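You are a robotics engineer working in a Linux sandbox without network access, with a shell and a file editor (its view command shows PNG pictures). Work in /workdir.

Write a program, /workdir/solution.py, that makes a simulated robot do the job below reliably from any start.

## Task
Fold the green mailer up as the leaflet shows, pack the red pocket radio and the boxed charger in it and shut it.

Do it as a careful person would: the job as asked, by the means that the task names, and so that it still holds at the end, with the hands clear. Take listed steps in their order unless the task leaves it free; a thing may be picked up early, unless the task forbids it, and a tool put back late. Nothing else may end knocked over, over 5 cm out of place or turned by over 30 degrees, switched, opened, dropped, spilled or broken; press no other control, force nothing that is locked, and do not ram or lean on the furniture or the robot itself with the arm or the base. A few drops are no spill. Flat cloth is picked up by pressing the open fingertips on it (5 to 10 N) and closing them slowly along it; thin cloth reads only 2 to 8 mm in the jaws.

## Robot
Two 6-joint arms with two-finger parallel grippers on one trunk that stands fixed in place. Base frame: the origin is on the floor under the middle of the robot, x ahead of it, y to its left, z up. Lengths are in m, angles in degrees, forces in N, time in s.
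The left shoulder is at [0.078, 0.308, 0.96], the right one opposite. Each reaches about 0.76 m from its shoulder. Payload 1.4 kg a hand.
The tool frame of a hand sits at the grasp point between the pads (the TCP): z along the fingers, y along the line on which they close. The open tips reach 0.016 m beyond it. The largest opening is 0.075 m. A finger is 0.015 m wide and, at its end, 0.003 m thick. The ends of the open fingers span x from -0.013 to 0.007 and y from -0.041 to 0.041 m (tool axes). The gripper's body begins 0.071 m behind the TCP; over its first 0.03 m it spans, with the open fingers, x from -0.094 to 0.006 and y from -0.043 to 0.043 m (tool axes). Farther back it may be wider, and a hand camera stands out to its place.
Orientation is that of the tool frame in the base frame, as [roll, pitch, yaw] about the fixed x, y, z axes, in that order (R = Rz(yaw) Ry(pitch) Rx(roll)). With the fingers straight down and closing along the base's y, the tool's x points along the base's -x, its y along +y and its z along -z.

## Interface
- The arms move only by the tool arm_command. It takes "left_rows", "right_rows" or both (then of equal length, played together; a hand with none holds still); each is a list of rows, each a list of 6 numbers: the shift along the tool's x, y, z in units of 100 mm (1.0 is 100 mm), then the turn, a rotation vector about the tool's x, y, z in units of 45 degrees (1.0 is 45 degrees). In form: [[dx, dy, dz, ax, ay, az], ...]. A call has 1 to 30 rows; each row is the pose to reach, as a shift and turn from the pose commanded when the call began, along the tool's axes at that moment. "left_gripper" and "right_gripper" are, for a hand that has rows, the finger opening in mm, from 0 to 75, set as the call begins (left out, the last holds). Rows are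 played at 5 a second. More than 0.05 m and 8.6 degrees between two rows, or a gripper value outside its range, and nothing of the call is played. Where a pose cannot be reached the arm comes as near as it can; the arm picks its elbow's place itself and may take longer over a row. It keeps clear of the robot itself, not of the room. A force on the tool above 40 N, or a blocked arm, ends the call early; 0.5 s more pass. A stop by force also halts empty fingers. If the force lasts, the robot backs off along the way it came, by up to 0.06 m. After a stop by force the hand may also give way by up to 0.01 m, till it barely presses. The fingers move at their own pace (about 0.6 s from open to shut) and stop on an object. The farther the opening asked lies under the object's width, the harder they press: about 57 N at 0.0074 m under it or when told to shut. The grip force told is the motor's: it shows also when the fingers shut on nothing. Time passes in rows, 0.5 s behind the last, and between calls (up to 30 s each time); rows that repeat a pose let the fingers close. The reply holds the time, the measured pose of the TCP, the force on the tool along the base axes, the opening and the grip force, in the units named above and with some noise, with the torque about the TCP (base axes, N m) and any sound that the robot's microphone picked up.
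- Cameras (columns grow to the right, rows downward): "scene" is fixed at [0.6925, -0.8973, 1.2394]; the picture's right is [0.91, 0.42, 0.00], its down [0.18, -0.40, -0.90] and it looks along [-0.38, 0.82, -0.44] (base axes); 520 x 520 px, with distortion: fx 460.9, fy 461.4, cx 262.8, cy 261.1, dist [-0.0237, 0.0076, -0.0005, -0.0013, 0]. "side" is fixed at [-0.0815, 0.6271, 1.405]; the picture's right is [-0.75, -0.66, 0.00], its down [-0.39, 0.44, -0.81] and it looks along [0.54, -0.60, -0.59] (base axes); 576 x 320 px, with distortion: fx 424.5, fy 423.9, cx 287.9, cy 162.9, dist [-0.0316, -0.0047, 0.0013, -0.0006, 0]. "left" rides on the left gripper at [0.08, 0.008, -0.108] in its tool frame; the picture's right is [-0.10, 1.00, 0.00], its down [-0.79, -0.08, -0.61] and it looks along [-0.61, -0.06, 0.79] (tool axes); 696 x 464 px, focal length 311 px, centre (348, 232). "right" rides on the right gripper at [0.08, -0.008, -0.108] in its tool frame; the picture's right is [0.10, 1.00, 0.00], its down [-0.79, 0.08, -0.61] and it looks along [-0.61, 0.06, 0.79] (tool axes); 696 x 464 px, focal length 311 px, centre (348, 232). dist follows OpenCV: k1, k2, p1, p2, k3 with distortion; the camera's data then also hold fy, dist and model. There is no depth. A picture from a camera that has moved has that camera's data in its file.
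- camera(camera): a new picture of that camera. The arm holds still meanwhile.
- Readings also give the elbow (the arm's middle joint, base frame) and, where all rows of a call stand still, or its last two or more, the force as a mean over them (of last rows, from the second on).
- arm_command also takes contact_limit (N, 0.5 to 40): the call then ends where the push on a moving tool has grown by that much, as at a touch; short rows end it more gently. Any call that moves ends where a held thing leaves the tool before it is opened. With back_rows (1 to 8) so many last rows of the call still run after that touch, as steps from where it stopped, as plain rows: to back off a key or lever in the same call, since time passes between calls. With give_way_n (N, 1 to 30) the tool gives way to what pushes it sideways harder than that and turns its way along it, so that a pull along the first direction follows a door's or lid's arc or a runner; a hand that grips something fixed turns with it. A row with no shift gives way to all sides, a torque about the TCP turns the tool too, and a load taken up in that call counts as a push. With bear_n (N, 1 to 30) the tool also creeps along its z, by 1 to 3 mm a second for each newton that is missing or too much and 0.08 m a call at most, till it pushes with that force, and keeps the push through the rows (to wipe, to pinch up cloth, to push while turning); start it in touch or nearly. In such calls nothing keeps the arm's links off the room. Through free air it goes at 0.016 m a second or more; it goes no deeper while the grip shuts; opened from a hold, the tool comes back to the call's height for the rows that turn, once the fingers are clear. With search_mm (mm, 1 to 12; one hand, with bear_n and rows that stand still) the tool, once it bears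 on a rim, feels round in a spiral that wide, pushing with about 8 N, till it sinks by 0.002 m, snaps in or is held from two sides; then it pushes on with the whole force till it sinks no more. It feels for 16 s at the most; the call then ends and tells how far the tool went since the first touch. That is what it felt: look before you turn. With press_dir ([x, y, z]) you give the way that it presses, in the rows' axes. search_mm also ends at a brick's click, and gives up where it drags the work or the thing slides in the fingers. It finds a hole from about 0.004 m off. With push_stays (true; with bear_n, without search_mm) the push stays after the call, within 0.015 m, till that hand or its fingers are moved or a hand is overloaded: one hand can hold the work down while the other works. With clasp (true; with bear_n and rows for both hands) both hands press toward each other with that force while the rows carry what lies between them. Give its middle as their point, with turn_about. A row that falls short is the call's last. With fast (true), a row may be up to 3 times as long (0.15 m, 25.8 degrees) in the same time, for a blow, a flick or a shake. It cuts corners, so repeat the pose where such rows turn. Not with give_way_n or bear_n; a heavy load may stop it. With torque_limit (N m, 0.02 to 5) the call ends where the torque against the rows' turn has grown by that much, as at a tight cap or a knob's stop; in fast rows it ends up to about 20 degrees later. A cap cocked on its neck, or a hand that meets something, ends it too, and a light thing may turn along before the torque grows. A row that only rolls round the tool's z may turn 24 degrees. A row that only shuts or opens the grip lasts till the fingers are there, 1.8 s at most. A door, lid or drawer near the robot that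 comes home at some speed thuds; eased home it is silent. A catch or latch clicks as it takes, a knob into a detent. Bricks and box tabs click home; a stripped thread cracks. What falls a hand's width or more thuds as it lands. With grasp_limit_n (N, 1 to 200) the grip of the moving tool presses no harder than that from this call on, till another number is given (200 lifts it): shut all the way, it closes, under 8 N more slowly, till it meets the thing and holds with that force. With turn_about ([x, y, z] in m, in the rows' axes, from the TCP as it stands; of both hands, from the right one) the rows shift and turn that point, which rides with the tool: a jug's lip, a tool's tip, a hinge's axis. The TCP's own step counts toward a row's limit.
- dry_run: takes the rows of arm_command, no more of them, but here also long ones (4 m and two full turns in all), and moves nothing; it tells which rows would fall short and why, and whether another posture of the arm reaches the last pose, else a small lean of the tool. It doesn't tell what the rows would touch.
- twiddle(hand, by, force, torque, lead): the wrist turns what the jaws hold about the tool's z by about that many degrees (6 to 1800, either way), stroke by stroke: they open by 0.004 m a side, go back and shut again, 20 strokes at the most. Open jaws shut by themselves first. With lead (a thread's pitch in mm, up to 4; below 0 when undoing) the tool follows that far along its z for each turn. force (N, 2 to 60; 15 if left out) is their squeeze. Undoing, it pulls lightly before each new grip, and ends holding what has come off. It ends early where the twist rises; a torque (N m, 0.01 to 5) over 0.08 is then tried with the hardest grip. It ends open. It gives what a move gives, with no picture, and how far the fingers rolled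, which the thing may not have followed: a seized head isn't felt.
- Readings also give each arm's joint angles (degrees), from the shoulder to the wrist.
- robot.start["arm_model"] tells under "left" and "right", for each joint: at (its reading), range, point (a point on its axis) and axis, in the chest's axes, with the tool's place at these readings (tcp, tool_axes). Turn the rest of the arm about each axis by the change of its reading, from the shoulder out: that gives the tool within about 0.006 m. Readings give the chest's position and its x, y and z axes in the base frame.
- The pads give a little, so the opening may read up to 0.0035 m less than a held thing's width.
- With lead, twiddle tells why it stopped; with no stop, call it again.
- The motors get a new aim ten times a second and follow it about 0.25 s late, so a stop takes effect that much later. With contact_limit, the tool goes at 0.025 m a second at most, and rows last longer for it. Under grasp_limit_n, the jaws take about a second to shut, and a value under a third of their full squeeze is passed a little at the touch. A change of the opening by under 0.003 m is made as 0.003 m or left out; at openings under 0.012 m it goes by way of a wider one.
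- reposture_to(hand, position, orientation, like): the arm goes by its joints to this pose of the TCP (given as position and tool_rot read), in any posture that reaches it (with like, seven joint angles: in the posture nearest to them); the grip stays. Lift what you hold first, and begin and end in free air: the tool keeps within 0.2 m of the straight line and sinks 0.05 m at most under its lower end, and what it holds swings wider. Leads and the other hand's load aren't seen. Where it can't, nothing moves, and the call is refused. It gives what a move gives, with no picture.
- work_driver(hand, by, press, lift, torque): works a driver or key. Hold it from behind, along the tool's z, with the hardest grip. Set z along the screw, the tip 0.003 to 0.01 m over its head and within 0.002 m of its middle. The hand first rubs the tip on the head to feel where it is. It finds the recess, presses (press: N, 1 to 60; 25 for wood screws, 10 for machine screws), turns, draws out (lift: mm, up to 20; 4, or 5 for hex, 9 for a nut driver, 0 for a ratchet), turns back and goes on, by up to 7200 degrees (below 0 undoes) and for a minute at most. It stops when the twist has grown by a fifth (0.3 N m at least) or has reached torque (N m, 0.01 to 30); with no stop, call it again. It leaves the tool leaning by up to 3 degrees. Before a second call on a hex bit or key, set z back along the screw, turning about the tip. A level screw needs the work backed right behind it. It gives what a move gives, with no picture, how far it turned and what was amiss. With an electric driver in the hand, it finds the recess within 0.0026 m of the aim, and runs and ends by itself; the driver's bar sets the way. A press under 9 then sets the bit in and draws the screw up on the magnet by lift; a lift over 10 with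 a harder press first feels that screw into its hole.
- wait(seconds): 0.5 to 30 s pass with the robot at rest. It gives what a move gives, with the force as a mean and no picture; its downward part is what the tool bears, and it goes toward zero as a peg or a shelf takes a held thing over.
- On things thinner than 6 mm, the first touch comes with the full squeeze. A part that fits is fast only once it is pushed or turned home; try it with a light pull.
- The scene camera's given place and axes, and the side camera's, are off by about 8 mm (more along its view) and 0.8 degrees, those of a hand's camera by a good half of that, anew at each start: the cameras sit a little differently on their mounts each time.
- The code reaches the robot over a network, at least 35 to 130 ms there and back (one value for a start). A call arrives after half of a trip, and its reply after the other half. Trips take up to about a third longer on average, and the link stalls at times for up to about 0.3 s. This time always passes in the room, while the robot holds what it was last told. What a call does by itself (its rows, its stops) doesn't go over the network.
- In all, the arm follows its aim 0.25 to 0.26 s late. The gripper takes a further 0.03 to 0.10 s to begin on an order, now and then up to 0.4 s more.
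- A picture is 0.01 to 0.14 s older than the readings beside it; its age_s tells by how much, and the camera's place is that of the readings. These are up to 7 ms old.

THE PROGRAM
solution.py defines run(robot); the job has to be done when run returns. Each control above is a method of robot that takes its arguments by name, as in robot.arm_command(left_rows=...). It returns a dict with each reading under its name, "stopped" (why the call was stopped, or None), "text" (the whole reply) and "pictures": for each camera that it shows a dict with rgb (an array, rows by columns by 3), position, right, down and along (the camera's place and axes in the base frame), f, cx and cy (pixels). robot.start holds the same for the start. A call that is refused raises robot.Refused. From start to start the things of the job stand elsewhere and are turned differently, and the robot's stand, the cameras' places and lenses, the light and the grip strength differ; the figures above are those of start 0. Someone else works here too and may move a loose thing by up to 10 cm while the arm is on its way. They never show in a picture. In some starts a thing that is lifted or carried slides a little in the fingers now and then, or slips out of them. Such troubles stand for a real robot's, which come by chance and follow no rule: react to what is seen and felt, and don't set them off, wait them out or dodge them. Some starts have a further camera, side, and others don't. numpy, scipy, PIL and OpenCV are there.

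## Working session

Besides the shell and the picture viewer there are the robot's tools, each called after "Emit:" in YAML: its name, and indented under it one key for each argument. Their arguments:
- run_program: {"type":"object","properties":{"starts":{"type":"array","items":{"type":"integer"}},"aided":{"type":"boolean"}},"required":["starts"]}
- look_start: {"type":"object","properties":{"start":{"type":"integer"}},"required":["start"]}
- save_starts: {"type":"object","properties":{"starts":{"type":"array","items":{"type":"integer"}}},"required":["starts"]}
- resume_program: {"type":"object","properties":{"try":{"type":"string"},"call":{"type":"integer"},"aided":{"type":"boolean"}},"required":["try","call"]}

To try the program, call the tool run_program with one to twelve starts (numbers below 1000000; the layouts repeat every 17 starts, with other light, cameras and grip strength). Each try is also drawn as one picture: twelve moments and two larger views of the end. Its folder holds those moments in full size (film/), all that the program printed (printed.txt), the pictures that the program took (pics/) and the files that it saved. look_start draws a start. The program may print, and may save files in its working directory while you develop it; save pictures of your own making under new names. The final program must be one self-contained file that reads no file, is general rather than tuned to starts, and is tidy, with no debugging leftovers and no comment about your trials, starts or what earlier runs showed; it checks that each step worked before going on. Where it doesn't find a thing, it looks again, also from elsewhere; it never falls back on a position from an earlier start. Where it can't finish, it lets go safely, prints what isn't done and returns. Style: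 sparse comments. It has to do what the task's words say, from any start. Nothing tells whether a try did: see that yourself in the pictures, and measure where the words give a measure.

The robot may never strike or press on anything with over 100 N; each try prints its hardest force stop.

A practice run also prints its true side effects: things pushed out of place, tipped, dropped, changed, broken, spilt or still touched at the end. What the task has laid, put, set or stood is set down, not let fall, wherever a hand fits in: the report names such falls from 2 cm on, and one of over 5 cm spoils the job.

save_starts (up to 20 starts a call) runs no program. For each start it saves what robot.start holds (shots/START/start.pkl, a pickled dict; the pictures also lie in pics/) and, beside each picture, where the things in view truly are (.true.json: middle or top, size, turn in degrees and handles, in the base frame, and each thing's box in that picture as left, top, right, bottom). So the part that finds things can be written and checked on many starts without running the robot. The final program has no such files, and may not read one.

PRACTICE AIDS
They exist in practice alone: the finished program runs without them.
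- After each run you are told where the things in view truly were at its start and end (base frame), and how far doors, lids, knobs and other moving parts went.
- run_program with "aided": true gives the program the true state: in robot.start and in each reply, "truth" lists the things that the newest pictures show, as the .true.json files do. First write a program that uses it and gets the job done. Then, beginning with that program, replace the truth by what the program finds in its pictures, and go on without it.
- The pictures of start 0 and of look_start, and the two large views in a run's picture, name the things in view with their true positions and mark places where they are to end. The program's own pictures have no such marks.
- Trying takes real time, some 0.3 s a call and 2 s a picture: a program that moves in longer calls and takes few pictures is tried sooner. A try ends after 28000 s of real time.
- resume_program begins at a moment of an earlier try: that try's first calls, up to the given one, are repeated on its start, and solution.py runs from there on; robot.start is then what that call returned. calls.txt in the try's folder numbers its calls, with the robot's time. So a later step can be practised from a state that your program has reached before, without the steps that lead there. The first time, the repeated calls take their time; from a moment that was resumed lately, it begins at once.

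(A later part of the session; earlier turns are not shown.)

```bash
cd /workdir && for s in 40 43; do echo == $s; awk '/the left side wall t/{f=1} f' runs/081_start$s/log.txt | cut -c1-230 | grep -v "push \|lift r\|TIGHT\|meet" | head -48; done
```

```text
== 40
#286 --- the left side wall t938
#322 SEEN [392. -32.] -90 moved [ 2. -1.] 1 mis 0.049>0.008 err [-2.0, 5.0, 0] lo=33/31 lt=49/55 li=7/3
#322 ck left_bent call 322
#340 STOP stopped in row 12 (left hand): the held thing left the tool; the commanded pose is now the measured 
#347 opened 30 pinched 15 [90.2, 63.8, 116.0] tab X86.89 z3.53 w8.6 clicks 0 f91.1 b85.3 [-86.6 -11.3  13.3]
#352 opened 17 pinched 15 [90.2, 64.7, 115.2] tab X86.94 z3.43 w8.6 clicks 0 f91.1 b84.6 [-88.9 -16.    9.9]
#357 opened 30 pinched 15 [90.3, 63.2, 116.5] tab X86.81 z3.58 w10.0 clicks 0 f91.5 b83.8 [-90.2 -17.7   6.5]
#362 opened 17 pinched 15 [90.2, 63.7, 116.1] tab X86.89 z3.54 w9.0 clicks 0 f91.5 b83.6 [-90.2 -17.2   7.2]
#374 SEEN [ 380. -108.] -92 moved [-12. -76.] -2 mis 0.534>0.022 err [-2.0, 5.0, 0] f=82/81 b=72/75 lo=39/38 lt=75/20 li=75/64
#383 SEEN [382. -34.] -91 moved [ 0. -1.] -0 mis 0.019>0.007 err [-2.0, 4.0, 0] f=82/81 b=70/-99 lo=38/39 lt=34/20 li=56/64
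#383 AGAIN the left side wall does not lock
#404 opened 30 pinched 15 [90.3, 63.1, 116.7] tab X86.92 z3.59 w8.6 clicks 0 f87.9 b91.4 [-87.8 -11.2  13.7]
#409 opened 17 pinched 15 [90.2, 64.1, 115.7] tab X86.87 z3.50 w8.9 clicks 0 f88.7 b91.3 [-89.1 -15.4   9.3]
#414 opened 30 pinched 15 [90.3, 63.8, 116.0] tab X86.88 z3.52 w9.8 clicks 0 f88.9 b91.3 [-90.2 -17.8   8.5]
#419 opened 17 pinched 15 [90.2, 63.6, 114.9] tab X85.56 z3.57 w13.0 clicks 0 f89.1 b91.2 [-90.4 -17.3   7.6]
#424 STOP stopped in row 11 (left hand): the held thing left the tool; the commanded pose is now the measured 
#435 SEEN [ 366. -147.] -94 moved [ -16. -113.] -3 mis 0.778>0.039 err [-2.0, 5.0, 1] f=82/81 b=71/76 lo=41/-99 lt=71/11 li=90/48
#444 SEEN [381. -34.] -91 moved [-0. -2.] -1 mis 0.020>0.012 err [-2.0, 4.0, 0] f=82/81 b=70/-99 lo=39/41 lt=56/11 li=75/48
#444 AGAIN the left side wall does not lock
#461 STOP stopped in row 8 (left hand): the held thing left the tool; the commanded pose is now the measured o
#469 opened 30 pinched 15 [90.2, 65.1, 114.8] tab X86.92 z3.39 w8.6 clicks 0 f84.8 b85.4 [-93.8 -18.3   7.3]
#474 opened 17 pinched 15 [90.2, 64.2, 115.6] tab X86.86 z3.49 w9.0 clicks 0 f84.8 b85.4 [-94.4 -18.3  10.7]
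#479 opened 30 pinched 15 [90.2, 64.3, 115.6] tab X86.96 z3.48 w8.6 clicks 0 f84.8 b85.5 [-94.5 -18.3   6.1]
#484 opened 17 pinched 15 [90.0, 64.3, 113.4] tab X84.71 z3.55 w12.8 clicks 0 f84.9 b85.5 [-94.8 -18.5   6.4]
#491 STOP stopped in row 7 (left hand): the held thing left the tool; the commanded pose is now the measured o
#500 SEEN [ 336. -185.] -93 moved [ -46. -151.] -2 mis 0.993>0.075 err [-4.0, 6.0, -2] f=82/81 b=73/74 lo=9/14 lt=95/-99 li=89/23
#509 SEEN [381. -36.] -91 moved [ 0. -4.] -1 mis 0.079>0.008 err [-2.0, 4.0, 0] f=82/82 b=68/-99 lo=13/16 lt=10/9 li=26/23
#509 AGAIN the left side wall does not lock
#509 TROUBLE in the left side wall: the left side wall does not lock
== 43
#313 --- the left side wall t1020
#349 SEEN [391. -30.] -90 moved [ 0. -0.] 1 mis 0.035>0.018 err [-6.0, -2.0, -1] lo=35/32 lt=48/56 li=5/1
#349 ck left_bent call 349
#364 STOP stopped in row 4 (left hand): the held thing left the tool; the commanded pose is now the measured o
#375 heard: click
#376 opened 30 pinched 32 [89.7, 80.6, 99.9] tab X87.01 z1.70 w8.8 clicks 1 f91.1 b91.3 [-89.5 -15.   10.6]
#388 SEEN [392. -28.] -90 moved [2. 1.] -0 mis 0.059>0.018 err [-8.0, -1.0, 0] f=87/91 b=88/-99
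#388 ck 6 call 388
#388 --- the right side wall t1279
#424 SEEN [392. -26.] -90 moved [-0.  2.] -0 mis 0.056>0.038 err [-9.0, -0.0, 0] ro=30/30 rt=49/56 ri=2/-1
#424 ck right_bent call 424
#437 STOP stopped in row 6 (right hand): the held thing left the tool; the commanded pose is now the measured 
#444 opened 30 pinched 22 [90.0, 69.6, 110.4] tab X86.83 z2.92 w9.5 clicks 1 f89.5 b91.3 [ 88.9 -11.9  12.6]
#449 opened 17 pinched 15 [90.0, 70.2, 109.9] tab X86.90 z2.85 w9.5 clicks 1 f89.5 b91.3 [ 89.4 -14.9  11.2]
#454 opened 30 pinched 15 [90.0, 70.0, 110.1] tab X86.91 z2.88 w8.8 clicks 1 f89.0 b91.3 [ 89.2 -15.1   8.7]
#459 opened 17 pinched 15 [90.0, 70.2, 109.8] tab X86.80 z2.85 w8.8 clicks 1 f88.8 b91.3 [ 89.9 -15.7   9.5]
#471 SEEN [392. -25.] -90 moved [-1.  1.] 0 mis 0.207>0.042 err [-9.0, -1.0, 0] f=89/-99 b=83/-99 ro=51/50 rt=27/36 ri=73/68
#471 AGAIN the right side wall does not lock
#486 opened 30 pinched 15 [90.1, 67.4, 112.6] tab X86.92 z3.15 w8.5 clicks 1 f90.9 b91.3 [89.1 -7.4 11.9]
#491 opened 17 pinched 15 [90.1, 67.1, 112.9] tab X86.93 z3.19 w9.2 clicks 1 f90.6 b91.3 [89.3 -8.9 10.4]
#496 opened 30 pinched 15 [90.1, 67.0, 113.0] tab X86.94 z3.20 w12.9 clicks 1 f90.1 b91.3 [90.1 -9.9  8.2]
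#501 opened 17 pinched 15 [90.1, 67.0, 112.4] tab X86.32 z3.20 w10.2 clicks 1 f90.1 b91.3 [89.6 -9.5  8.9]
#513 SEEN [392. -25.] -89 moved [0. 1.] 1 mis 0.200>0.047 err [-11.0, -3.0, 0] f=89/90 b=83/-99 ro=49/48 rt=22/30 ri=72/71
#513 AGAIN the right side wall does not lock
#526 STOP stopped in row 1 (right hand): the held thing left the tool; the commanded pose is now the measured 
#533 opened 30 pinched 22 [90.3, 63.1, 116.4] tab X86.61 z3.59 w11.9 clicks 1 f89.8 b91.3 [89.  -6.9  8.9]
#538 opened 17 pinched 15 [90.2, 64.0, 115.8] tab X86.88 z3.51 w8.5 clicks 1 f89.8 b91.3 [89.6 -8.2  8.9]
#543 opened 30 pinched 15 [90.3, 63.4, 116.4] tab X86.90 z3.56 w9.5 clicks 1 f89.7 b91.3 [89.4 -8.1  8.9]
#548 opened 17 pinched 15 [90.3, 62.7, 117.0] tab X86.84 z3.64 w8.8 clicks 1 f89.7 b91.3 [90.1 -8.9 11.8]
#560 SEEN [391. -34.] -88 moved [-0. -9.] 1 mis 0.328>0.029 err [-7.0, 0.0, 0] f=92/90 b=86/-99 ro=38/40 rt=30/23 ri=69/72
#560 AGAIN the right side wall does not lock
#560 TROUBLE in the right side wall: the right side wall does not lock
```

```bash
cd /workdir; grep -h "opened" runs/08[01]_start*/log.txt | head -0; for d in runs/08[01]_start*; do grep "opened" $d/log.txt | head -4 | sed "s|^|${d##*start} |" | cut -c1-130; done | grep -v "^40 #3[5-9]\|^43 #44[5-9]"; grep -n "def tab" -A12 src/devx.py
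```

```text
35 #351 opened 30 pinched 15 [89.7, 81.1, 99.2] tab X86.79 z1.64 w10.0 clicks 1 f91.2 b90.9 [-89.2 -14.1  10. ]
35 #414 opened 30 pinched 15 [89.6, 81.6, 98.9] tab X86.99 z1.59 w8.8 clicks 2 f90.5 b90.9 [91.1 -9.4 12.9]
36 #373 opened 30 pinched 15 [89.6, 82.4, 98.1] tab X86.97 z1.50 w8.7 clicks 1 f90.0 b87.5 [-89.8 -14.8   9.8]
36 #436 opened 30 pinched 15 [89.6, 83.4, 96.6] tab X86.45 z1.38 w9.9 clicks 2 f89.8 b87.5 [89.9 -9.6 15.1]
39 #341 opened 30 pinched 22 [89.6, 82.5, 98.0] tab X86.97 z1.48 w8.6 clicks 1 f91.0 b88.6 [-90.7 -14.3  12.7]
39 #405 opened 30 pinched 22 [89.7, 81.1, 99.3] tab X86.89 z1.64 w9.4 clicks 2 f90.8 b88.6 [90.  -9.9 15.3]
40 #339 opened 30 pinched 22 [89.6, 82.7, 97.7] tab X86.87 z1.46 w10.0 clicks 1 f89.2 b90.8 [-90.8 -17.1   7.9]
40 #402 opened 30 pinched 15 [89.6, 81.8, 98.5] tab X86.78 z1.57 w10.4 clicks 2 f89.1 b90.8 [ 89.5 -10.6  11.8]
41 #350 opened 30 pinched 15 [89.6, 79.1, 101.3] tab X86.94 z1.88 w8.8 clicks 0 f88.0 b84.1 [-91.  -11.3  14.2]
41 #355 opened 17 pinched 15 [89.6, 81.2, 99.2] tab X86.89 z1.64 w9.5 clicks 1 f88.1 b85.5 [-92.3 -15.7   9.3]
41 #420 opened 30 pinched 32 [89.6, 81.8, 98.7] tab X86.98 z1.57 w8.8 clicks 2 f88.6 b85.5 [ 88.7 -12.8  13.3]
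42 #369 opened 30 pinched 15 [89.7, 77.8, 102.5] tab X86.87 z2.02 w9.3 clicks 0 f82.4 b88.5 [-92.1 -17.5   9.5]
42 #374 opened 17 pinched 15 [89.7, 79.6, 100.8] tab X86.93 z1.81 w9.3 clicks 0 f82.4 b88.7 [-92.5 -17.8   7.7]
42 #379 opened 30 pinched 15 [89.7, 80.5, 99.8] tab X86.80 z1.71 w9.3 clicks 1 f83.4 b88.8 [-92.9 -17.3   8.5]
42 #442 opened 30 pinched 15 [89.6, 83.4, 97.1] tab X86.96 z1.38 w8.7 clicks 2 f89.0 b88.8 [ 90.3 -12.1  11.7]
48 #345 opened 30 pinched 15 [89.6, 80.9, 99.2] tab X86.59 z1.67 w10.0 clicks 1 f85.9 b90.6 [-90.4 -15.8  12.1]
48 #408 opened 30 pinched 15 [89.8, 75.7, 104.6] tab X86.92 z2.25 w9.2 clicks 1 f88.5 b90.6 [90.5 -8.7 17.7]
48 #413 opened 17 pinched 15 [89.6, 81.1, 99.2] tab X86.79 z1.65 w9.2 clicks 2 f89.1 b90.6 [90.3 -9.9 18.3]
35 #338 opened 30 pinched 15 [89.7, 77.6, 102.8] tab X86.97 z2.04 w9.0 clicks 0 f82.7 b83.0 [-92.  -15.6   9.3]
35 #343 opened 17 pinched 15 [89.6, 78.6, 100.6] tab X85.72 z1.95 w12.7 clicks 0 f82.6 b83.2 [-93.4 -16.8   7.8]
35 #348 opened 30 pinched 15 [89.6, 79.5, 100.9] tab X86.93 z1.83 w9.0 clicks 0 f82.6 b83.4 [-92.9 -17.6   6.9]
35 #353 opened 17 pinched 15 [89.7, 79.3, 101.2] tab X87.03 z1.85 w8.5 clicks 1 f84.3 b84.8 [-95.8 -17.6   8.8]
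37 #342 opened 30 pinched 15 [89.7, 77.2, 103.1] tab X86.88 z2.09 w9.2 clicks 0 f82.9 b88.1 [-91.2 -13.9  11.7]
37 #347 opened 17 pinched 15 [89.6, 80.6, 99.8] tab X86.90 z1.71 w9.2 clicks 1 f84.3 b88.3 [-91.9 -15.6   5.6]
37 #410 opened 30 pinched 15 [89.6, 82.9, 97.5] tab X86.86 z1.44 w13.0 clicks 2 f88.9 b88.3 [ 90.7 -11.   12. ]
38 #339 opened 30 pinched 15 [89.6, 80.9, 99.6] tab X87.00 z1.67 w8.7 clicks 1 f84.1 b89.3 [-90.8 -15.3   8.6]
38 #403 opened 30 pinched 22 [89.6, 82.9, 97.6] tab X86.97 z1.44 w8.7 clicks 2 f89.1 b89.3 [ 90.  -10.5  14. ]
39 #339 opened 30 pinched 15 [89.7, 77.6, 102.7] tab X86.87 z2.04 w9.4 clicks 0 f82.8 b85.9 [-91.2 -17.2   8.7]
39 #344 opened 17 pinched 15 [89.6, 79.8, 100.5] tab X86.82 z1.80 w9.2 clicks 0 f82.7 b86.1 [-91.8 -16.7  14. ]
39 #349 opened 30 pinched 15 [89.6, 81.0, 99.4] tab X86.90 z1.66 w8.5 clicks 1 f83.6 b86.3 [-92.5 -17.3  11.5]
39 #413 opened 30 pinched 22 [89.6, 82.9, 97.5] tab X86.86 z1.44 w9.6 clicks 2 f89.2 b86.3 [ 91.2 -11.   11.4]
40 #347 opened 30 pinched 15 [90.2, 63.8, 116.0] tab X86.89 z3.53 w8.6 clicks 0 f91.1 b85.3 [-86.6 -11.3  13.3]
41 #364 opened 30 pinched 15 [89.9, 70.8, 109.4] tab X86.99 z2.80 w8.5 clicks 0 f80.9 b88.6 [-91.  -14.7  11.2]
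41 #369 opened 17 pinched 15 [89.9, 69.2, 108.8] tab X84.79 z3.02 w12.7 clicks 0 f81.2 b88.9 [-91.8 -16.4   8.6]
41 #374 opened 30 pinched 15 [89.9, 71.3, 107.6] tab X85.63 z2.75 w11.5 clicks 0 f81.4 b89.1 [-93.1 -16.3   8.3]
41 #379 opened 17 pinched 15 [89.9, 72.4, 107.8] tab X86.93 z2.62 w9.5 clicks 0 f81.5 b89.6 [-95.  -18.2   6.9]
43 #376 opened 30 pinched 32 [89.7, 80.6, 99.9] tab X87.01 z1.70 w8.8 clicks 1 f91.1 b91.3 [-89.5 -15.   10.6]
43 #444 opened 30 pinched 22 [90.0, 69.6, 110.4] tab X86.83 z2.92 w9.5 clicks 1 f89.5 b91.3 [ 88.9 -11.9  12.6]
43 #454 opened 30 pinched 15 [90.0, 70.0, 110.1] tab X86.91 z2.88 w8.8 clicks 1 f89.0 b91.3 [ 89.2 -15.1   8.7]
44 #378 opened 30 pinched 22 [89.6, 82.3, 98.2] tab X86.98 z1.51 w8.6 clicks 1 f89.0 b90.6 [-90.3 -18.3   9.5]
44 #443 opened 30 pinched 32 [89.6, 81.1, 99.3] tab X86.89 z1.65 w8.6 clicks 2 f89.1 b90.6 [ 91.7 -14.3   9.6]
45 #379 opened 30 pinched 15 [89.7, 77.7, 102.7] tab X86.97 z2.03 w8.7 clicks 0 f83.0 b88.8 [-90.6 -14.4  10.8]
45 #384 opened 17 pinched 15 [89.7, 80.3, 100.1] tab X86.91 z1.73 w9.3 clicks 1 f83.7 b89.1 [-91.5 -15.   10.6]
45 #448 opened 30 pinched 22 [89.6, 81.4, 99.1] tab X86.99 z1.61 w8.7 clicks 2 f88.8 b89.1 [ 90.5 -12.2  12.9]
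46 #324 opened 30 pinched 15 [89.7, 80.9, 99.5] tab X86.90 z1.66 w9.4 clicks 1 f90.0 b90.3 [-89.9 -15.9  10.5]
46 #388 opened 30 pinched 22 [89.6, 81.4, 99.1] tab X86.99 z1.61 w8.7 clicks 2 f90.0 b90.3 [89.6 -9.7 13.8]
49 #313 opened 30 pinched 22 [89.6, 82.5, 98.0] tab X86.97 z1.48 w8.6 clicks 1 f89.4 b91.1 [-90.6 -16.8   9.6]
49 #377 opened 30 pinched 22 [89.6, 82.0, 98.4] tab X86.88 z1.54 w10.2 clicks 2 f89.5 b91.1 [ 90.6 -14.1   9.5]
50 #344 opened 30 pinched 22 [89.6, 81.1, 98.8] tab X86.38 z1.65 w10.1 clicks 1 f89.6 b87.9 [-91.6 -14.4  10.8]
50 #407 opened 30 pinched 15 [89.6, 81.3, 99.0] tab X86.79 z1.62 w10.1 clicks 2 f89.6 b87.9 [ 90.5 -11.1  10.4]
166:def tab(job, hand, tag=''):
167-    t = job.rig.robot.truth
168-    if not t: return log(job, f'{tag} w{job.rig.width(hand):.1f} clicks {job.rig.clicks}')
169-    job.rig.look(hand); a = [t[truth_name(f'{hand} {p}')]['now'] for p in ('outer', 'top', 'inner')]; c = np.radians(np.cumsum(a)); L = vec(58.1, 6.8, 58.9)
170-    log(job, f'{tag} {a} tab X{93.2 + L @ np.cos(c):.2f} z{1.35 + L @ np.sin(c):.2f} w{job.rig.width(hand):.1f} clicks {job.rig.clicks} f{t["front wall"]["now"]} b{t["back wall"]["now"]} {job.tip_at(hand)}')
171-def watch(job, tag=''):
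172-    if 'DRY' in globals() or not job.rig.robot.truth: return
173-    job.rig.robot.camera(camera='scene'); job.rig.robot.camera(camera='left'); t = job.rig.robot.truth; now = {x['name'].replace('green mailer ', '') for x in job.rig.robot.both}
174-    g = lambda n: round(t[n]['now']) if n in now else None
175-    log(job, f"w {tag} lid {g('lid')} tuck {g('tuck flap')} box {(1000 * np.array(t['green mailer']['centre'][:2])).round() if 'green mailer' in now else None} r{job.tip_at('right')[1:].round()}")
176-def trace(rig, rows):
177-    if 'DRY' in globals(): return
178-    o = []
```

```bash
cd /workdir && ls runs/081_start40/ runs/081_start40/pics | sed -n 1,200p | tr '\n' ' ' | cut -c1-1500; echo; cat t40.py; sed -n 325,375p runs/081_start40/trace.txt | head -0; grep -n "^#3[2-6][0-9]" runs/081_start40/trace.txt | cut -c1-200 | head -40
```

```text
runs/081_start40/: calls.txt ck_1.pkl ck_2.pkl ck_3.pkl ck_4.pkl ck_5.pkl ck_left_bent.pkl film film.png log.txt pics printed.txt seen_137.pkl seen_150.pkl seen_165.pkl seen_187.pkl seen_196.pkl seen_215.pkl seen_234.pkl seen_253.pkl seen_272.pkl seen_286.pkl seen_322.pkl seen_374.pkl seen_383.pkl seen_435.pkl seen_444.pkl seen_500.pkl seen_509.pkl seen_56.pkl seen_64.pkl seen_72.pkl seen_80.pkl seen_88.pkl seen_96.pkl solution.py texts.txt trace.txt views.pkl  runs/081_start40/pics: 000_left.json 000_left.png 000_right.json 000_right.png 000_scene.json 000_scene.png 000_side.json 000_side.png 006_left.json 006_left.png 007_right.json 007_right.png 009_left.json 009_left.png 010_right.json 010_right.png 012_left.json 012_left.png 013_right.json 013_right.png 016_left.json 016_left.png 017_right.json 017_right.png 019_scene.json 019_scene.png 021_scene.json 021_scene.png 023_left.json 023_left.png 026_left.json 026_left.png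 029_left.json 029_left.png 031_left.json 031_left.png 034_left.json 034_left.png 038_right.json 038_right.png 040_right.json 040_right.png 043_right.json 043_right.png 045_right.json 045_right.png 048_right.json 048_right.png 050_scene.json 050_scene.png 053_left.json 053_left.png 067_left.json 067_left.png 068_right.json 068_right.png 076_left.json 076_left.png 077_right.json 077_right.png 086_left.json 086_left.png 087_right.json 087_right.png 095_left.json 095_left.png 096_right.json 096_right.png 105_left.json 105_left.png 106_right.json 106_right.png 1

from lib import *
run=sys.argv[1]; ns=list(map(int,sys.argv[2:]))
ims=[Image.open(pic_of(run,n)).convert('RGB') for n in ns]
cols=min(3,len(ims)) if len(ims)!=4 else 2; W,H=(464,309) if cols==3 else (696,464)
out=Image.new('RGB',(W*cols,H*((len(ims)+cols-1)//cols)))
for i,im in enumerate(ims): out.paste(im.resize((W,H)),(W*(i%cols),H*(i//cols)))
out.save('tmp/m.png')
256:#320 travel<<lambda><attempt l n14 tip[295, 110, 891] dq[-0.2, 0.0, 0.2, 0.2, -0.3, 0.0] F[0, 0, -1] w75 | r n14 tip[290, -160, 894] dq[0.1, -0.4, 0.0, 0.1, 0.3, 0.0] F[-1, -1, -1] w74
257:#323 hold_walls<lock<<lambda> r n21 tip[383, -120, 864] dq[-0.1, -0.0, -0.0, 0.1, 0.1, 0.0] F[4, -1, -1] w50
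258:#324 hold_walls<lock<<lambda> r n2 tip[393, -93, 811] dq[-0.1, 0.1, 0.2, -0.4, -0.2, 0.0] F[-3, 0, 2] w73
259:#325 sweep<hold_walls<lock r n2 tip[398, -94, 807] dq[-0.2, 0.1, -0.2, 0.0, 0.0, -0.1] F[0, 0, 0] w73
260:#326 sweep<hold_walls<lock r n2 tip[395, -93, 806] dq[-0.2, 0.2, 0.1, -0.1, 0.1, -0.1] F[1, -1, -1] w73
261:#327 hold_walls<lock<<lambda> r n4 tip[397, -92, 803] dq[-0.2, -1.1, -0.0, -1.5, -2.1, -0.3] F[-1, -1, 6] w73
262:#328 hold_walls<lock<<lambda> r n4 tip[398, -92, 804] dq[-0.3, -1.9, -1.1, -2.3, -5.0, -0.1] F[-1, -2, 11] w73
263:#329 hold_walls<lock<<lambda> r n4 tip[399, -91, 804] dq[-0.3, -2.8, -1.5, -3.6, -7.0, 0.4] F[1, -1, 12] w73
264:#330 hold_walls<lock<<lambda> r n3 tip[398, -92, 803] dq[-0.4, -2.6, -1.7, -3.0, -7.0, 0.1] F[2, -1, 11] w63
265:#331 hold_walls<lock<<lambda> r n3 tip[398, -92, 801] dq[-0.4, -2.5, -1.3, -3.7, -6.9, 0.7] F[0, -1, 11] w52
266:#332 roll<lock<<lambda> l n12 tip[378, 176, 784] dq[0.0, 0.0, -0.0, -0.1, -0.1, -0.0] F[-3, -2, 2] w48
267:#333 go<roll<lock l n10 tip[377, 117, 785] dq[-0.1, -0.0, 0.2, -0.2, -0.1, 0.1] F[0, 1, 0] w48
268:#334 go<roll<lock l n7 tip[377, 85, 789] dq[-0.2, 0.0, 0.2, -0.1, -0.6, 0.1] F[1, 1, 1] w48
269:#335 go<roll<lock l n7 tip[379, 55, 789] dq[-0.1, -0.1, -0.0, -0.4, -0.4, 0.3] F[0, 1, -1] w48
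270:#336 go<roll<lock l n8 tip[388, 43, 786] dq[-1.1, -1.8, -1.0, 0.4, 0.0, -0.3] F[-2, 7, 9] w49
271:#337 go<roll<lock l n6 tip[391, 39, 786] dq[-1.4, -2.8, -1.3, -1.0, -0.9, 0.2] F[-3, 8, 14] w42
272:#338 go<roll<lock l n6 tip[391, 39, 788] dq[-1.0, -4.4, -1.8, 0.2, -0.3, 0.1] F[-6, 10, 19] w38
273:#339 go<roll<lock l n8 tip[392, 40, 790] dq[-0.7, -5.2, -2.2, 0.8, -1.2, 0.1] F[-6, 10, 19] w37
274:#340 go<roll<lock l n12 tip[382, 51, 762] dq[0.1, -0.8, -0.4, -2.0, -0.8, -0.3] F[-1, 0, 7] w9
275:#343 mend<play<move r n4 tip[396, -94, 801] dq[-0.6, -2.7, -1.3, -2.7, -6.8, 1.0] F[1, 0, 10] w52
276:#344 move<go<roll l n2 tip[381, 53, 761] dq[0.4, -0.7, -0.4, -1.6, -0.1, -1.0] F[1, -2, 2] w9
277:#345 go<roll<lock l n8 tip[381, 53, 761] dq[0.5, -2.7, -1.4, -1.1, 0.4, -0.5] F[-3, 1, 10] w9
278:#346 go<roll<lock l n9 tip[380, 55, 753] dq[0.4, -0.7, -0.3, -1.3, -0.1, -0.5] F[1, -3, 1] w9
279:#348 go<roll<lock l n3 tip[375, 56, 752] dq[0.1, -0.4, -0.3, -1.3, -0.3, 0.3] F[-2, 2, 1] w17
280:#349 go<roll<lock l n8 tip[374, 56, 753] dq[0.5, 0.3, -0.3, -0.8, -0.3, 0.3] F[1, -3, 0] w9
281:#350 go<roll<lock l n8 tip[374, 56, 752] dq[0.3, -1.7, -1.3, -0.3, -0.5, 0.8] F[-2, 0, 8] w9
282:#351 go<roll<lock l n9 tip[375, 57, 750] dq[0.3, -0.5, 0.0, -0.9, -0.5, 0.3] F[1, -3, 0] w9
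283:#353 go<roll<lock l n5 tip[375, 55, 750] dq[-0.2, -0.6, 0.1, -1.3, -0.4, 0.1] F[-1, 1, 1] w30
284:#354 go<roll<lock l n12 tip[373, 58, 751] dq[0.5, 0.5, 0.1, -1.3, -0.1, 0.6] F[2, -4, 0] w9
285:#355 go<roll<lock l n8 tip[374, 58, 750] dq[0.1, -1.6, -0.8, -1.1, -0.6, 0.9] F[-2, 1, 7] w9
286:#356 go<roll<lock l n9 tip[373, 58, 746] dq[0.2, -0.0, 0.1, -0.9, -0.7, 0.4] F[0, -2, -1] w10
287:#358 go<roll<lock l n3 tip[372, 58, 750] dq[0.1, -0.0, -0.4, -0.6, -0.5, 0.4] F[-3, 2, 1] w17
288:#359 go<roll<lock l n8 tip[373, 59, 752] dq[0.5, 0.4, -0.1, -0.9, 0.0, 0.5] F[2, -4, 0] w9
289:#360 go<roll<lock l n8 tip[374, 58, 751] dq[0.1, -1.7, -1.0, -0.7, -0.6, 0.8] F[-3, 1, 8] w9
290:#361 go<roll<lock l n9 tip[374, 58, 747] dq[0.1, -0.3, 0.4, -1.3, -0.9, 0.2] F[1, -2, 0] w9
291:#363 roll<lock<<lambda> l n2 tip[379, 52, 756] dq[0.1, -0.3, 0.0, -0.5, -0.9, 0.3] F[-1, 0, 0] w36
292:#364 roll<lock<<lambda> l n5 tip[377, 58, 823] dq[0.0, -0.2, 0.1, 0.0, 0.2, 0.2] F[0, 1, -2] w36
293:#365 unpin<lock<<lambda> r n7 tip[393, -90, 853] dq[-0.0, -0.1, 0.0, -0.3, -0.4, 0.4] F[0, 0, -1] w52
294:#366 lock<<lambda><attempt r n3 tip[360, -162, 860] dq[0.0, -0.1, 0.0, 0.6, 0.2, -0.5] F[4, -1, -2] w52
295:#367 seat<lock<<lambda> l n11 tip[372, 33, 814] dq[0.2, 0.0, 0.6, -0.9, 0.5, 0.4] F[1, 0, 0] w0
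```

```bash
cd /workdir && for p in "46 l" "43 r" "41 l" "44 l" "46 r"; do set -- $p; echo "== $1 $2"; grep "go<roll<lock $2\|roll<lock<<lambda> $2" runs/081_start$1/trace.txt | head -10 | cut -d' ' -f1,4- | sed 's/dq\[[^]]*\] //' ; done; grep -c . runs/081_start40/texts.txt; python3 t40.py 081_start40 347 352 373 374
```

```text
== 46 l
#313 n12 tip[379, 175, 783] F[-3, -2, 2] w48
#314 n10 tip[380, 117, 785] F[1, 1, 0] w48
#315 n7 tip[380, 84, 790] F[0, 2, 1] w48
#316 n6 tip[380, 54, 791] F[1, 1, -1] w48
#317 n8 tip[389, 39, 780] F[-1, 2, 4] w48
#318 n6 tip[388, 40, 773] F[0, 2, 3] w40
#319 n6 tip[383, 43, 761] F[0, 2, 3] w32
#320 n8 tip[380, 45, 755] F[0, 1, 2] w30
#321 n12 tip[381, 56, 757] F[1, -2, -1] w9
#322 n8 tip[380, 55, 756] F[-2, 1, 8] w9
== 43 r
#428 n11 tip[381, -236, 783] F[-3, 3, 2] w48
#429 n10 tip[377, -176, 784] F[1, -2, -1] w48
#430 n7 tip[379, -142, 788] F[2, -2, -1] w48
#431 n6 tip[380, -116, 789] F[1, -1, -1] w48
#432 n8 tip[381, -104, 786] F[-2, -9, 10] w49
#433 n6 tip[385, -100, 783] F[-6, -11, 20] w42
#434 n6 tip[385, -99, 785] F[-9, -10, 25] w38
#435 n8 tip[385, -98, 789] F[-9, -7, 25] w38
#436 n9 tip[388, -101, 786] F[-6, -1, 18] w36
#437 n6 tip[380, -115, 759] F[-3, 0, 8] w9
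== 41 l
#353 n12 tip[378, 181, 787] F[-4, -2, 4] w48
#354 n10 tip[372, 123, 785] F[1, 1, 0] w48
#355 n7 tip[372, 89, 788] F[1, 2, 0] w48
#356 n7 tip[373, 59, 789] F[0, 2, 0] w48
#357 n8 tip[376, 43, 781] F[-1, 4, 4] w48
#358 n6 tip[375, 45, 769] F[-1, 2, 4] w41
#359 n6 tip[374, 49, 760] F[-1, 2, 2] w32
#360 n8 tip[374, 55, 754] F[-1, 1, 2] w29
#361 n9 tip[372, 61, 756] F[2, -3, -2] w9
#362 n8 tip[371, 60, 755] F[-2, 1, 9] w9
== 44 l
#366 n11 tip[385, 180, 784] F[-3, -2, 3] w48
#367 n10 tip[379, 120, 784] F[2, 1, -1] w48
#368 n7 tip[378, 86, 789] F[1, 1, -1] w48
#369 n7 tip[379, 58, 790] F[0, 1, 0] w48
#370 n8 tip[387, 41, 780] F[-1, 3, 3] w48
#371 n6 tip[386, 43, 772] F[1, 2, 3] w39
#372 n6 tip[380, 47, 759] F[0, 1, 2] w32
#373 n8 tip[376, 49, 753] F[-1, 1, 3] w30
#374 n9 tip[377, 55, 757] F[1, -1, -2] w17
#375 n6 tip[376, 60, 756] F[1, -2, -2] w9
== 46 r
#376 n11 tip[374, -242, 784] F[-1, 2, 2] w48
#377 n10 tip[374, -183, 784] F[1, -2, -2] w48
#378 n7 tip[375, -150, 790] F[2, -2, -1] w48
#379 n6 tip[377, -121, 789] F[0, -1, 0] w48
#380 n8 tip[377, -105, 776] F[1, -1, 1] w48
#381 n6 tip[377, -107, 770] F[-1, -1, 3] w39
#382 n6 tip[379, -110, 759] F[-1, -1, 3] w32
#383 n8 tip[379, -113, 756] F[-2, -2, 3] w29
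#384 n12 tip[381, -119, 760] F[0, 2, -1] w14
#385 n6 tip[380, -121, 759] F[1, 2, -2] w9
411
```

```bash
cd /workdir && sed -n 100,165p src/devx.py | cut -c1-260; sed -n 186,203p src/devx.py | cut -c1-260; cat src/arm.py
```

```text
        return r
    def arm_command(s, **kw):
        s.n += 1; B = dict(s.T); worst = {}; who = sys._getframe(3).f_code.co_name; who2 = sys._getframe(4).f_code.co_name
        def low(k, v, lim):
            if v < lim: worst[k] = min(worst.get(k, 1e9), round(float(v)))
        for i in range(len(kw.get('left_rows') or kw['right_rows'])):
            true = {}
            for h in HANDS:
                a = s.job.arms[h]
                if h + '_rows' in kw:
                    r = np.array(kw[h + '_rows'][i]); T = B[h] @ pose(Rot.from_rotvec(np.radians(45 * r[3:])).as_matrix(), r[:3] / 10)
                    d, g = gap(s.T[h], T); k = 3 if kw.get('fast') else 1
                    if d > 0.05 * k or g > 8.6 * k: print('ROW TOO LONG', s.n, h, d, g)
                    s.__dict__.setdefault('rec', []).append((s.n, h, T, a.opening, s.job.mailer.changed()))
                    s.T[h] = T; low(h[0] + 'joint', margin(h, T), 4)
                T = a.true(s.T[h]); tip = apply(T, TIP)[2] - TABLE
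                if tip < 0: T = raised(T, -tip)
                true[h] = T; P = body(h, T, a.opening)
                if h + '_rows' in kw:
                    if tip > -0.004: low(h[0] + 'table', (P[P[:, 2] > -1][120:, 2].min() - TABLE) * 1000, 8)
                    Q = body(h, s.T[h], a.opening); m = (Q[:, 2] > .83) & (Q[:, 2] < .94)
                    if m.any(): low(h[0] + 'beam', (Q[m, 0].min() - .13) * 1000, 20)
                    low(h[0] + 'leaflet', leaflet_gap(P), 25)
                    if (getattr(s, 'card', 0) or who in ('travel', 'retire', 'stand_off')) and tip > -0.004:
                        for n, v in card_gap(s.job.mailer, P).items(): low(h[0] + ':' + n, v, 4)
            from scipy.spatial import cKDTree
            cl, cr = (body(h, s.T[h], s.job.arms[h].opening) for h in HANDS)
            dd, ii = cKDTree(cl).query(cr); j = dd.argmin()
            if dd[j] * 1000 < min(20, worst.get('hands', 99)): worst['where'] = (i, (apply(inv(s.T['left']), cl[ii[j]]) * 1000).round().tolist(), (apply(inv(s.T['right']), cr[j]) * 1000).round().tolist())
            low('hands', dd[j] * 1000, 20)
        if worst: print(f'  #{s.n} {who}<{who2}', worst)
        return s.reply()
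    def wait(s, **kw): s.n += 1; return s.reply()
def offline(job):
    job.rig.robot = Fake(job); job.rig.look = lambda c: None
    return job
def tips(job, tag='', hand=None, tip=None):
    for h in ([hand] if hand else HANDS):
        t = TIP if tip is None else tip; a = job.arms[h]; Mi = inv(job.mailer.place); r = job.rig.reply
        p = job.tip_at(h, t); w = 1000 * apply(Mi @ a.true(a.wanted), t)
        print(f'  #{job.rig.robot.n} {tag} {h[0]}', p, 'lag', w - p, 'F', Mi[:3, :3] @ np.array(r.get(h + '_mean force', r[h + '_force'])), 'w', round(r[h + '_grip_width'] * 1000))
def polar(job, hand, arc):
    p = job.tip_at(hand) - arc.origin; u = p @ arc.out(0)
    tips(job, f'r{np.hypot(u, p[2]):.0f} a{np.degrees(np.arctan2(p[2], u)):.0f}', hand)
LONG = {'front': 'front wall', 'back': 'back wall', 'tuck': 'tuck flap'}
def truth_name(c):
    return LONG.get(c) or c.replace('outer', 'outer wall').replace('inner', 'inner wall').replace('top', 'wall top').replace('wing', 'lid wing')
LOG = []
def log(job, text, loud=False):
    n = getattr(job.rig.robot, 'n', 0); open('log.txt', 'a').write(f'#{n} {text}\n')
    if loud or text.split()[0].isupper() and not text.startswith(('SEEN', 'TIGHT')): print(f'#{n}', text)
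def seen(job, m, creases, sighting, views):
    tr = getattr(job.rig.robot, 'truth', {}); t = tr.get('green mailer'); now = {x['name'].replace('green mailer ', '') for x in job.rig.robot.both}
    err = t and (1000 * (m.place[:2, 3] - t['centre'][:2])).round().tolist() + [round(wrap(yaw_of(m.place) - t['yaw']))]
    d = 1000 * (m.place[:2, 3] - job.mailer.place[:2, 3])
    log(job, f'SEEN {(m.place[:2, 3] * 1000).round()} {yaw_of(m.place):.0f} moved {d.round()} {wrap(yaw_of(m.place) - yaw_of(job.mailer.place)):.0f} mis {sighting.mismatch(job.mailer):.3f}>{sighting.mismatch(m):.3f} err {err} ' +
        ' '.join(f"{''.join(w[0] for w in c.split())}={m.folds[c]:.0f}/{tr[truth_name(c)]['now'] if truth_name(c) in now else -99:.0f}" for c in creases if creases[c] > 3 or not t))
    pickle.dump(([(v.camera, v.pose) for v in views], job.mailer, m, creases, job.stand, {c: tr.get(truth_name(c), {}).get('now') for c in PANELS}), open(f'seen_{job.rig.robot.n}.pkl', 'wb'))
def report(job, views=None):
    t = job.rig.robot.truth.get('green mailer'); m = job.mailer; c = job.calibration
    job.off = t and m.place[:2, 3] - t['centre'][:2]
    log(job, f'cal {(m.place[:2, 3] * 1000).round()} {yaw_of(m.place):.0f} err {t and (1000 * job.off, round(wrap(yaw_of(m.place) - t["yaw"]), 1))} rms {np.sqrt(np.mean(c.fit.fun[40:] ** 2)):.2f} n {len(c.sights)}')
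    if views: log(job, f'table {np.round([job.table.near, job.table.far, job.table.right, job.table.left], 2).tolist()} stand {job.stand.place[:2, 3].round(3).tolist()} {yaw_of(job.stand.place):.0f} A {job.first[:2, 3].round(3).tolist()} W {job.turning[1]:.2f}
def report_item(job, item):
    t = job.rig.robot.truth.get({'radio': 'red pocket radio', 'charger': 'boxed charger'}[item.name]); P = item.place
    log(job, f'{item.name} {(P[:2, 3] * 1000).round()} {yaw_of(P):.0f} {item.scores} err {t and ((1000 * (P[:2, 3] - job.off - t["centre"][:2])).round(), round(wrap(yaw_of(P) - t["yaw"])), t["centre"][2], t.get("tilt"))}')
    while f and len(names) < 3: names.append(f.f_code.co_name); f = f.f_back
    open('trace.txt', 'a').write(f"#{rig.robot.n} {'<'.join(names)} {' | '.join(o)}\n")
    open('texts.txt', 'a').write(f"#{rig.robot.n} {rig.reply['text'][:400]!r}\n")
def stage(job, name):
    if 'DRY' not in globals(): save(job, name)
def run(robot):
    import traceback
    if RESUME: job = load(robot, RESUME)
    else: job = globals()['JOB'] = Shutting(Spy(robot))
    t0 = time.time()
    try:
        for k, (name, do) in list(enumerate(stages(job)))[FIRST:LAST + 1]:
            log(job, f'--- {name} t{time.time() - t0:.0f}'); do(); job.calibration.views = []; save(job, str(k + 1))
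        print('DONE', job.rig.robot.n, round(time.time() - t0))
    except (Trouble, robot.Refused) as e:
        log(job, f'TROUBLE in {name}: {e}')
    except Exception:
        log(job, 'CRASH ' + traceback.format_exc()[-600:])


TIP = mm(1, 0, 16)
STIFFNESS = np.radians(vec(78, 78, 78, 15, 15, 15))
FLEX = vec(0.03, 0.04, 0.05, 0.35, 0.45, 0.1)
FRICTION_LAG = vec(0.1, 0.3, 0.3, 0.2, 0.2, 0.2)


class Trouble(Exception):
    """The job can't go on."""


class Mishap(Trouble):
    """A step went wrong and may be tried again."""


def weight_torques(hand, q):
    T, lines = forward(hand, q)
    p = [point for point, _ in lines]
    masses = [(0.8, (p[1] + p[2]) / 2, 1), (0.4, p[2], 1), (0.6, (p[2] + p[3]) / 2, 2), (0.4, p[3], 2),
              (0.4, p[4], 3), (0.9, apply(T, mm(-40, 0, -90)), 5)]
    out = np.zeros(6)
    for j, (point, axis) in enumerate(lines):
        lever = sum(m * (c - point) for m, c, last in masses if last >= j)
        out[j] = 9.8 * (lever[0] * axis[1] - lever[1] * axis[0])
    return out


def camera_pose(picture):
    u, _, vt = np.linalg.svd(np.c_[picture['right'], picture['down'], picture['along']])
    return pose(u @ vt, picture['position'])


def tool_pose(reply, hand):
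    return pose(Rot.from_euler('xyz', reply[hand + '_tool_rot'], degrees=True).as_matrix(), reply[hand + '_position'])


class Arm:
    """Translates between the poses that the motors read and the true ones."""

    def __init__(self, hand, start):
        self.hand = hand
        self.offsets, self.flex, self.base = np.zeros(6), FLEX.copy(), np.eye(4)
        self.drift = np.zeros(6)
        self.sent = self.wanted = self.read = tool_pose(start, hand)
        self.stated_mount = inv(self.read) @ camera_pose(start['pictures'][hand])
        self.mount = self.stated_mount
        self.opening, self.unsettled = 75.0, False

    def true(self, read=None):
        q = inverse(self.hand, self.read if read is None else read)
        load = STIFFNESS * (q - inverse(self.hand, self.wanted)) if read is None else 0.0
        return self.base @ forward(self.hand, q + self.offsets + self.flex * (weight_torques(self.hand, q) + load))[0]

    def lag(self):
        """The most that a joint reads off its aim, in degrees."""
        return np.abs(inverse(self.hand, self.read) - inverse(self.hand, self.wanted)).max()

    def aim(self):
        return self.true(self.wanted)

    def reading_for(self, T):
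        q = inverse(self.hand, inv(self.base) @ T)
        if q is None:
            raise Trouble(f'the {self.hand} hand cannot reach so far')
        q = q - self.offsets
        return forward(self.hand, q - self.flex * weight_torques(self.hand, q))[0]

    def slack(self, T):
        try:
            return margin(self.hand, self.reading_for(T))
        except Trouble:
            return -50.0

    def leant_in(self, T):
        """The pose, leant about the fingertips if the wrist can't get so far."""
        if self.slack(T) > -50:
            return T
        tip = apply(T, TIP)
        axis = unit(np.cross(T[:3, 2], tip - (0.06, 0.3 * SIDE[self.hand], 1.03)))
        for angle in range(2, 21, 2):
            if self.slack(leant := about(tip, axis, angle) @ T) > 2:
                return leant
        raise Trouble(f'the {self.hand} hand cannot reach so far')

    def pushing(self, T, force, point=TIP):
        """The aim that makes the soft arm exert a force with the tool at T."""
        q = inverse(self.hand, inv(self.base) @ self.leant_in(T))
        tool, lines = forward(self.hand, q)
        torques = np.array([np.cross(axis, apply(tool, point) - c) @ force for c, axis in lines])
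        return self.base @ forward(self.hand, q + torques * (1 / STIFFNESS + FLEX))[0]

    def ahead_of_friction(self, before, after):
        """The command that brings the readings to a pose in spite of the joints' friction."""
        q0, q1 = inverse(self.hand, before), inverse(self.hand, after)
        if q0 is None or q1 is None:
            raise Trouble(f'the {self.hand} hand cannot reach so far')
        self.drift = np.clip(self.drift + 2.0 * (q1 - q0), -FRICTION_LAG, FRICTION_LAG)
        return forward(self.hand, np.clip(q1 + self.drift, *(JOINT_RANGE + (0.5, -0.5)).T))[0]


class Rig:
    def __init__(self, robot):
        self.robot, self.reply = robot, robot.start
        self.clicks, self.lost_at, self.mending = 0, None, False
        self.arms = {hand: Arm(hand, robot.start) for hand in HANDS}

    def take(self, reply):
        self.reply = reply
        self.clicks += 'heard: click' in reply['text']
        for hand, arm in self.arms.items():
            arm.read = tool_pose(reply, hand)

    def settle(self, hand):
        """Make the pose that the controller holds a known one."""
        arm = self.arms[hand]
        angles = Rot.from_matrix(arm.read[:3, :3]).as_euler('xyz', degrees=True)
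        arm.sent = arm.wanted = arm.read
        arm.drift = np.zeros(6)
        try:
            self.take(self.robot.reposture_to(hand=hand, position=arm.read[:3, 3].tolist(), orientation=angles.tolist(),
                                              like=list(self.reply[hand + '_joint angles'])))
            arm.unsettled = False
        except self.robot.Refused:
            arm.unsettled = True

    def move(self, paths, grips=None, speed=0.03, spin=6.5, rest=0, **options):
        """Lead the hands through lists of true poses, in step."""
        grips = grips or {}
        paths = {hand: [path] if isinstance(path, np.ndarray) else list(path) for hand, path in paths.items()}
        count = max([len(path) for path in paths.values()], default=1)
        legs = {}
        for hand in sorted({*paths, *grips}):
            arm = self.arms[hand]
            stops = [arm.wanted] + [arm.reading_for(arm.leant_in(T)) for T in paths.get(hand, [])]
            legs[hand] = stops + stops[-1:] * (count + 1 - len(stops))
        rows = {hand: [] for hand in legs}
        for i in range(count):
            size = np.max([gap(stops[i], stops[i + 1]) for stops in legs.values()], 0)
            n = max(1, int(np.ceil(max(size[0] / speed, size[1] / spin) - 1e-6)))
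            for hand, stops in legs.items():
                rows[hand] += [blend(stops[i], stops[i + 1], (k + 1) / n) for k in range(n)]
        for hand in rows:
            rows[hand] += rows[hand][-1:] * rest
        for i in range(0, len(next(iter(rows.values()))), 30):
            stopped = self.play({hand: r[i:i + 30] for hand, r in rows.items()}, grips, options)
            if stopped and 'left the tool' not in stopped:
                raise Mishap(stopped)
            if stopped:
                self.lost_at = {hand: arm.true() for hand, arm in self.arms.items()}
                row = re.search(r'row (\d+)', stopped)
                done = i + (int(row[1]) - 1 if row else 29)
                left = {hand: [self.arms[hand].true(T) for T in r[done:] or r[-1:]] for hand, r in rows.items()}
                return self.move(left, grips, speed + 0.001, spin + 0.1, **options)

    def play(self, rows, grips, options):
        """Send one call; gives the reason if it was stopped."""
        call, sent = {}, {}
        for hand, poses in rows.items():
            arm = self.arms[hand]
            commands = [arm.ahead_of_friction(a, b) for a, b in zip([arm.wanted] + poses, poses)]
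            steps = [inv(arm.sent) @ T for T in commands]
            call[hand + '_rows'] = [[*(10 * T[:3, 3]), *(np.degrees(rotvec(T)) / 45)] for T in steps]
            sent[hand] = commands[-1]
            if hand in grips:
                call[hand + '_gripper'] = arm.opening = float(grips[hand])
        self.take(self.robot.arm_command(**call, **options))
        stopped = self.reply['stopped']
        for hand, T in sent.items():
            self.arms[hand].sent, self.arms[hand].wanted = T, rows[hand][-1]
        trace(self, rows)  #D
        short = [hand for hand in rows if f'{hand} hand out of reach' in self.reply['text']]
        astray = HANDS if stopped else [hand for hand in rows if short or self.arms[hand].unsettled]
        self.mend(astray, [hand for hand in astray if hand not in (rows if stopped else short)])
        return stopped

    def mend(self, astray, resuming):
        """Settle hands whose commanded pose is in doubt, and take some of them back to their aims."""
        aims = {hand: self.arms[hand].aim() for hand in resuming}
        for hand in astray:
            self.settle(hand)
        if aims and not self.mending:
            try:
                self.mending = True
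                self.move(aims, speed=0.02, spin=4, rest=1)
            finally:
                self.mending = False

    def width(self, hand):
        return 1000 * self.reply[hand + '_grip_width']

    def look(self, camera):
        picture = self.robot.camera(camera=camera)['pictures'][camera]
        view = View(picture, camera)
        if camera in self.arms:
            view.tool = view.pose @ inv(self.arms[camera].stated_mount)
            self.locate(view)
        return view

    def locate(self, view):
        arm = self.arms[view.camera]
        view.pose = arm.true(view.tool) @ arm.mount
```

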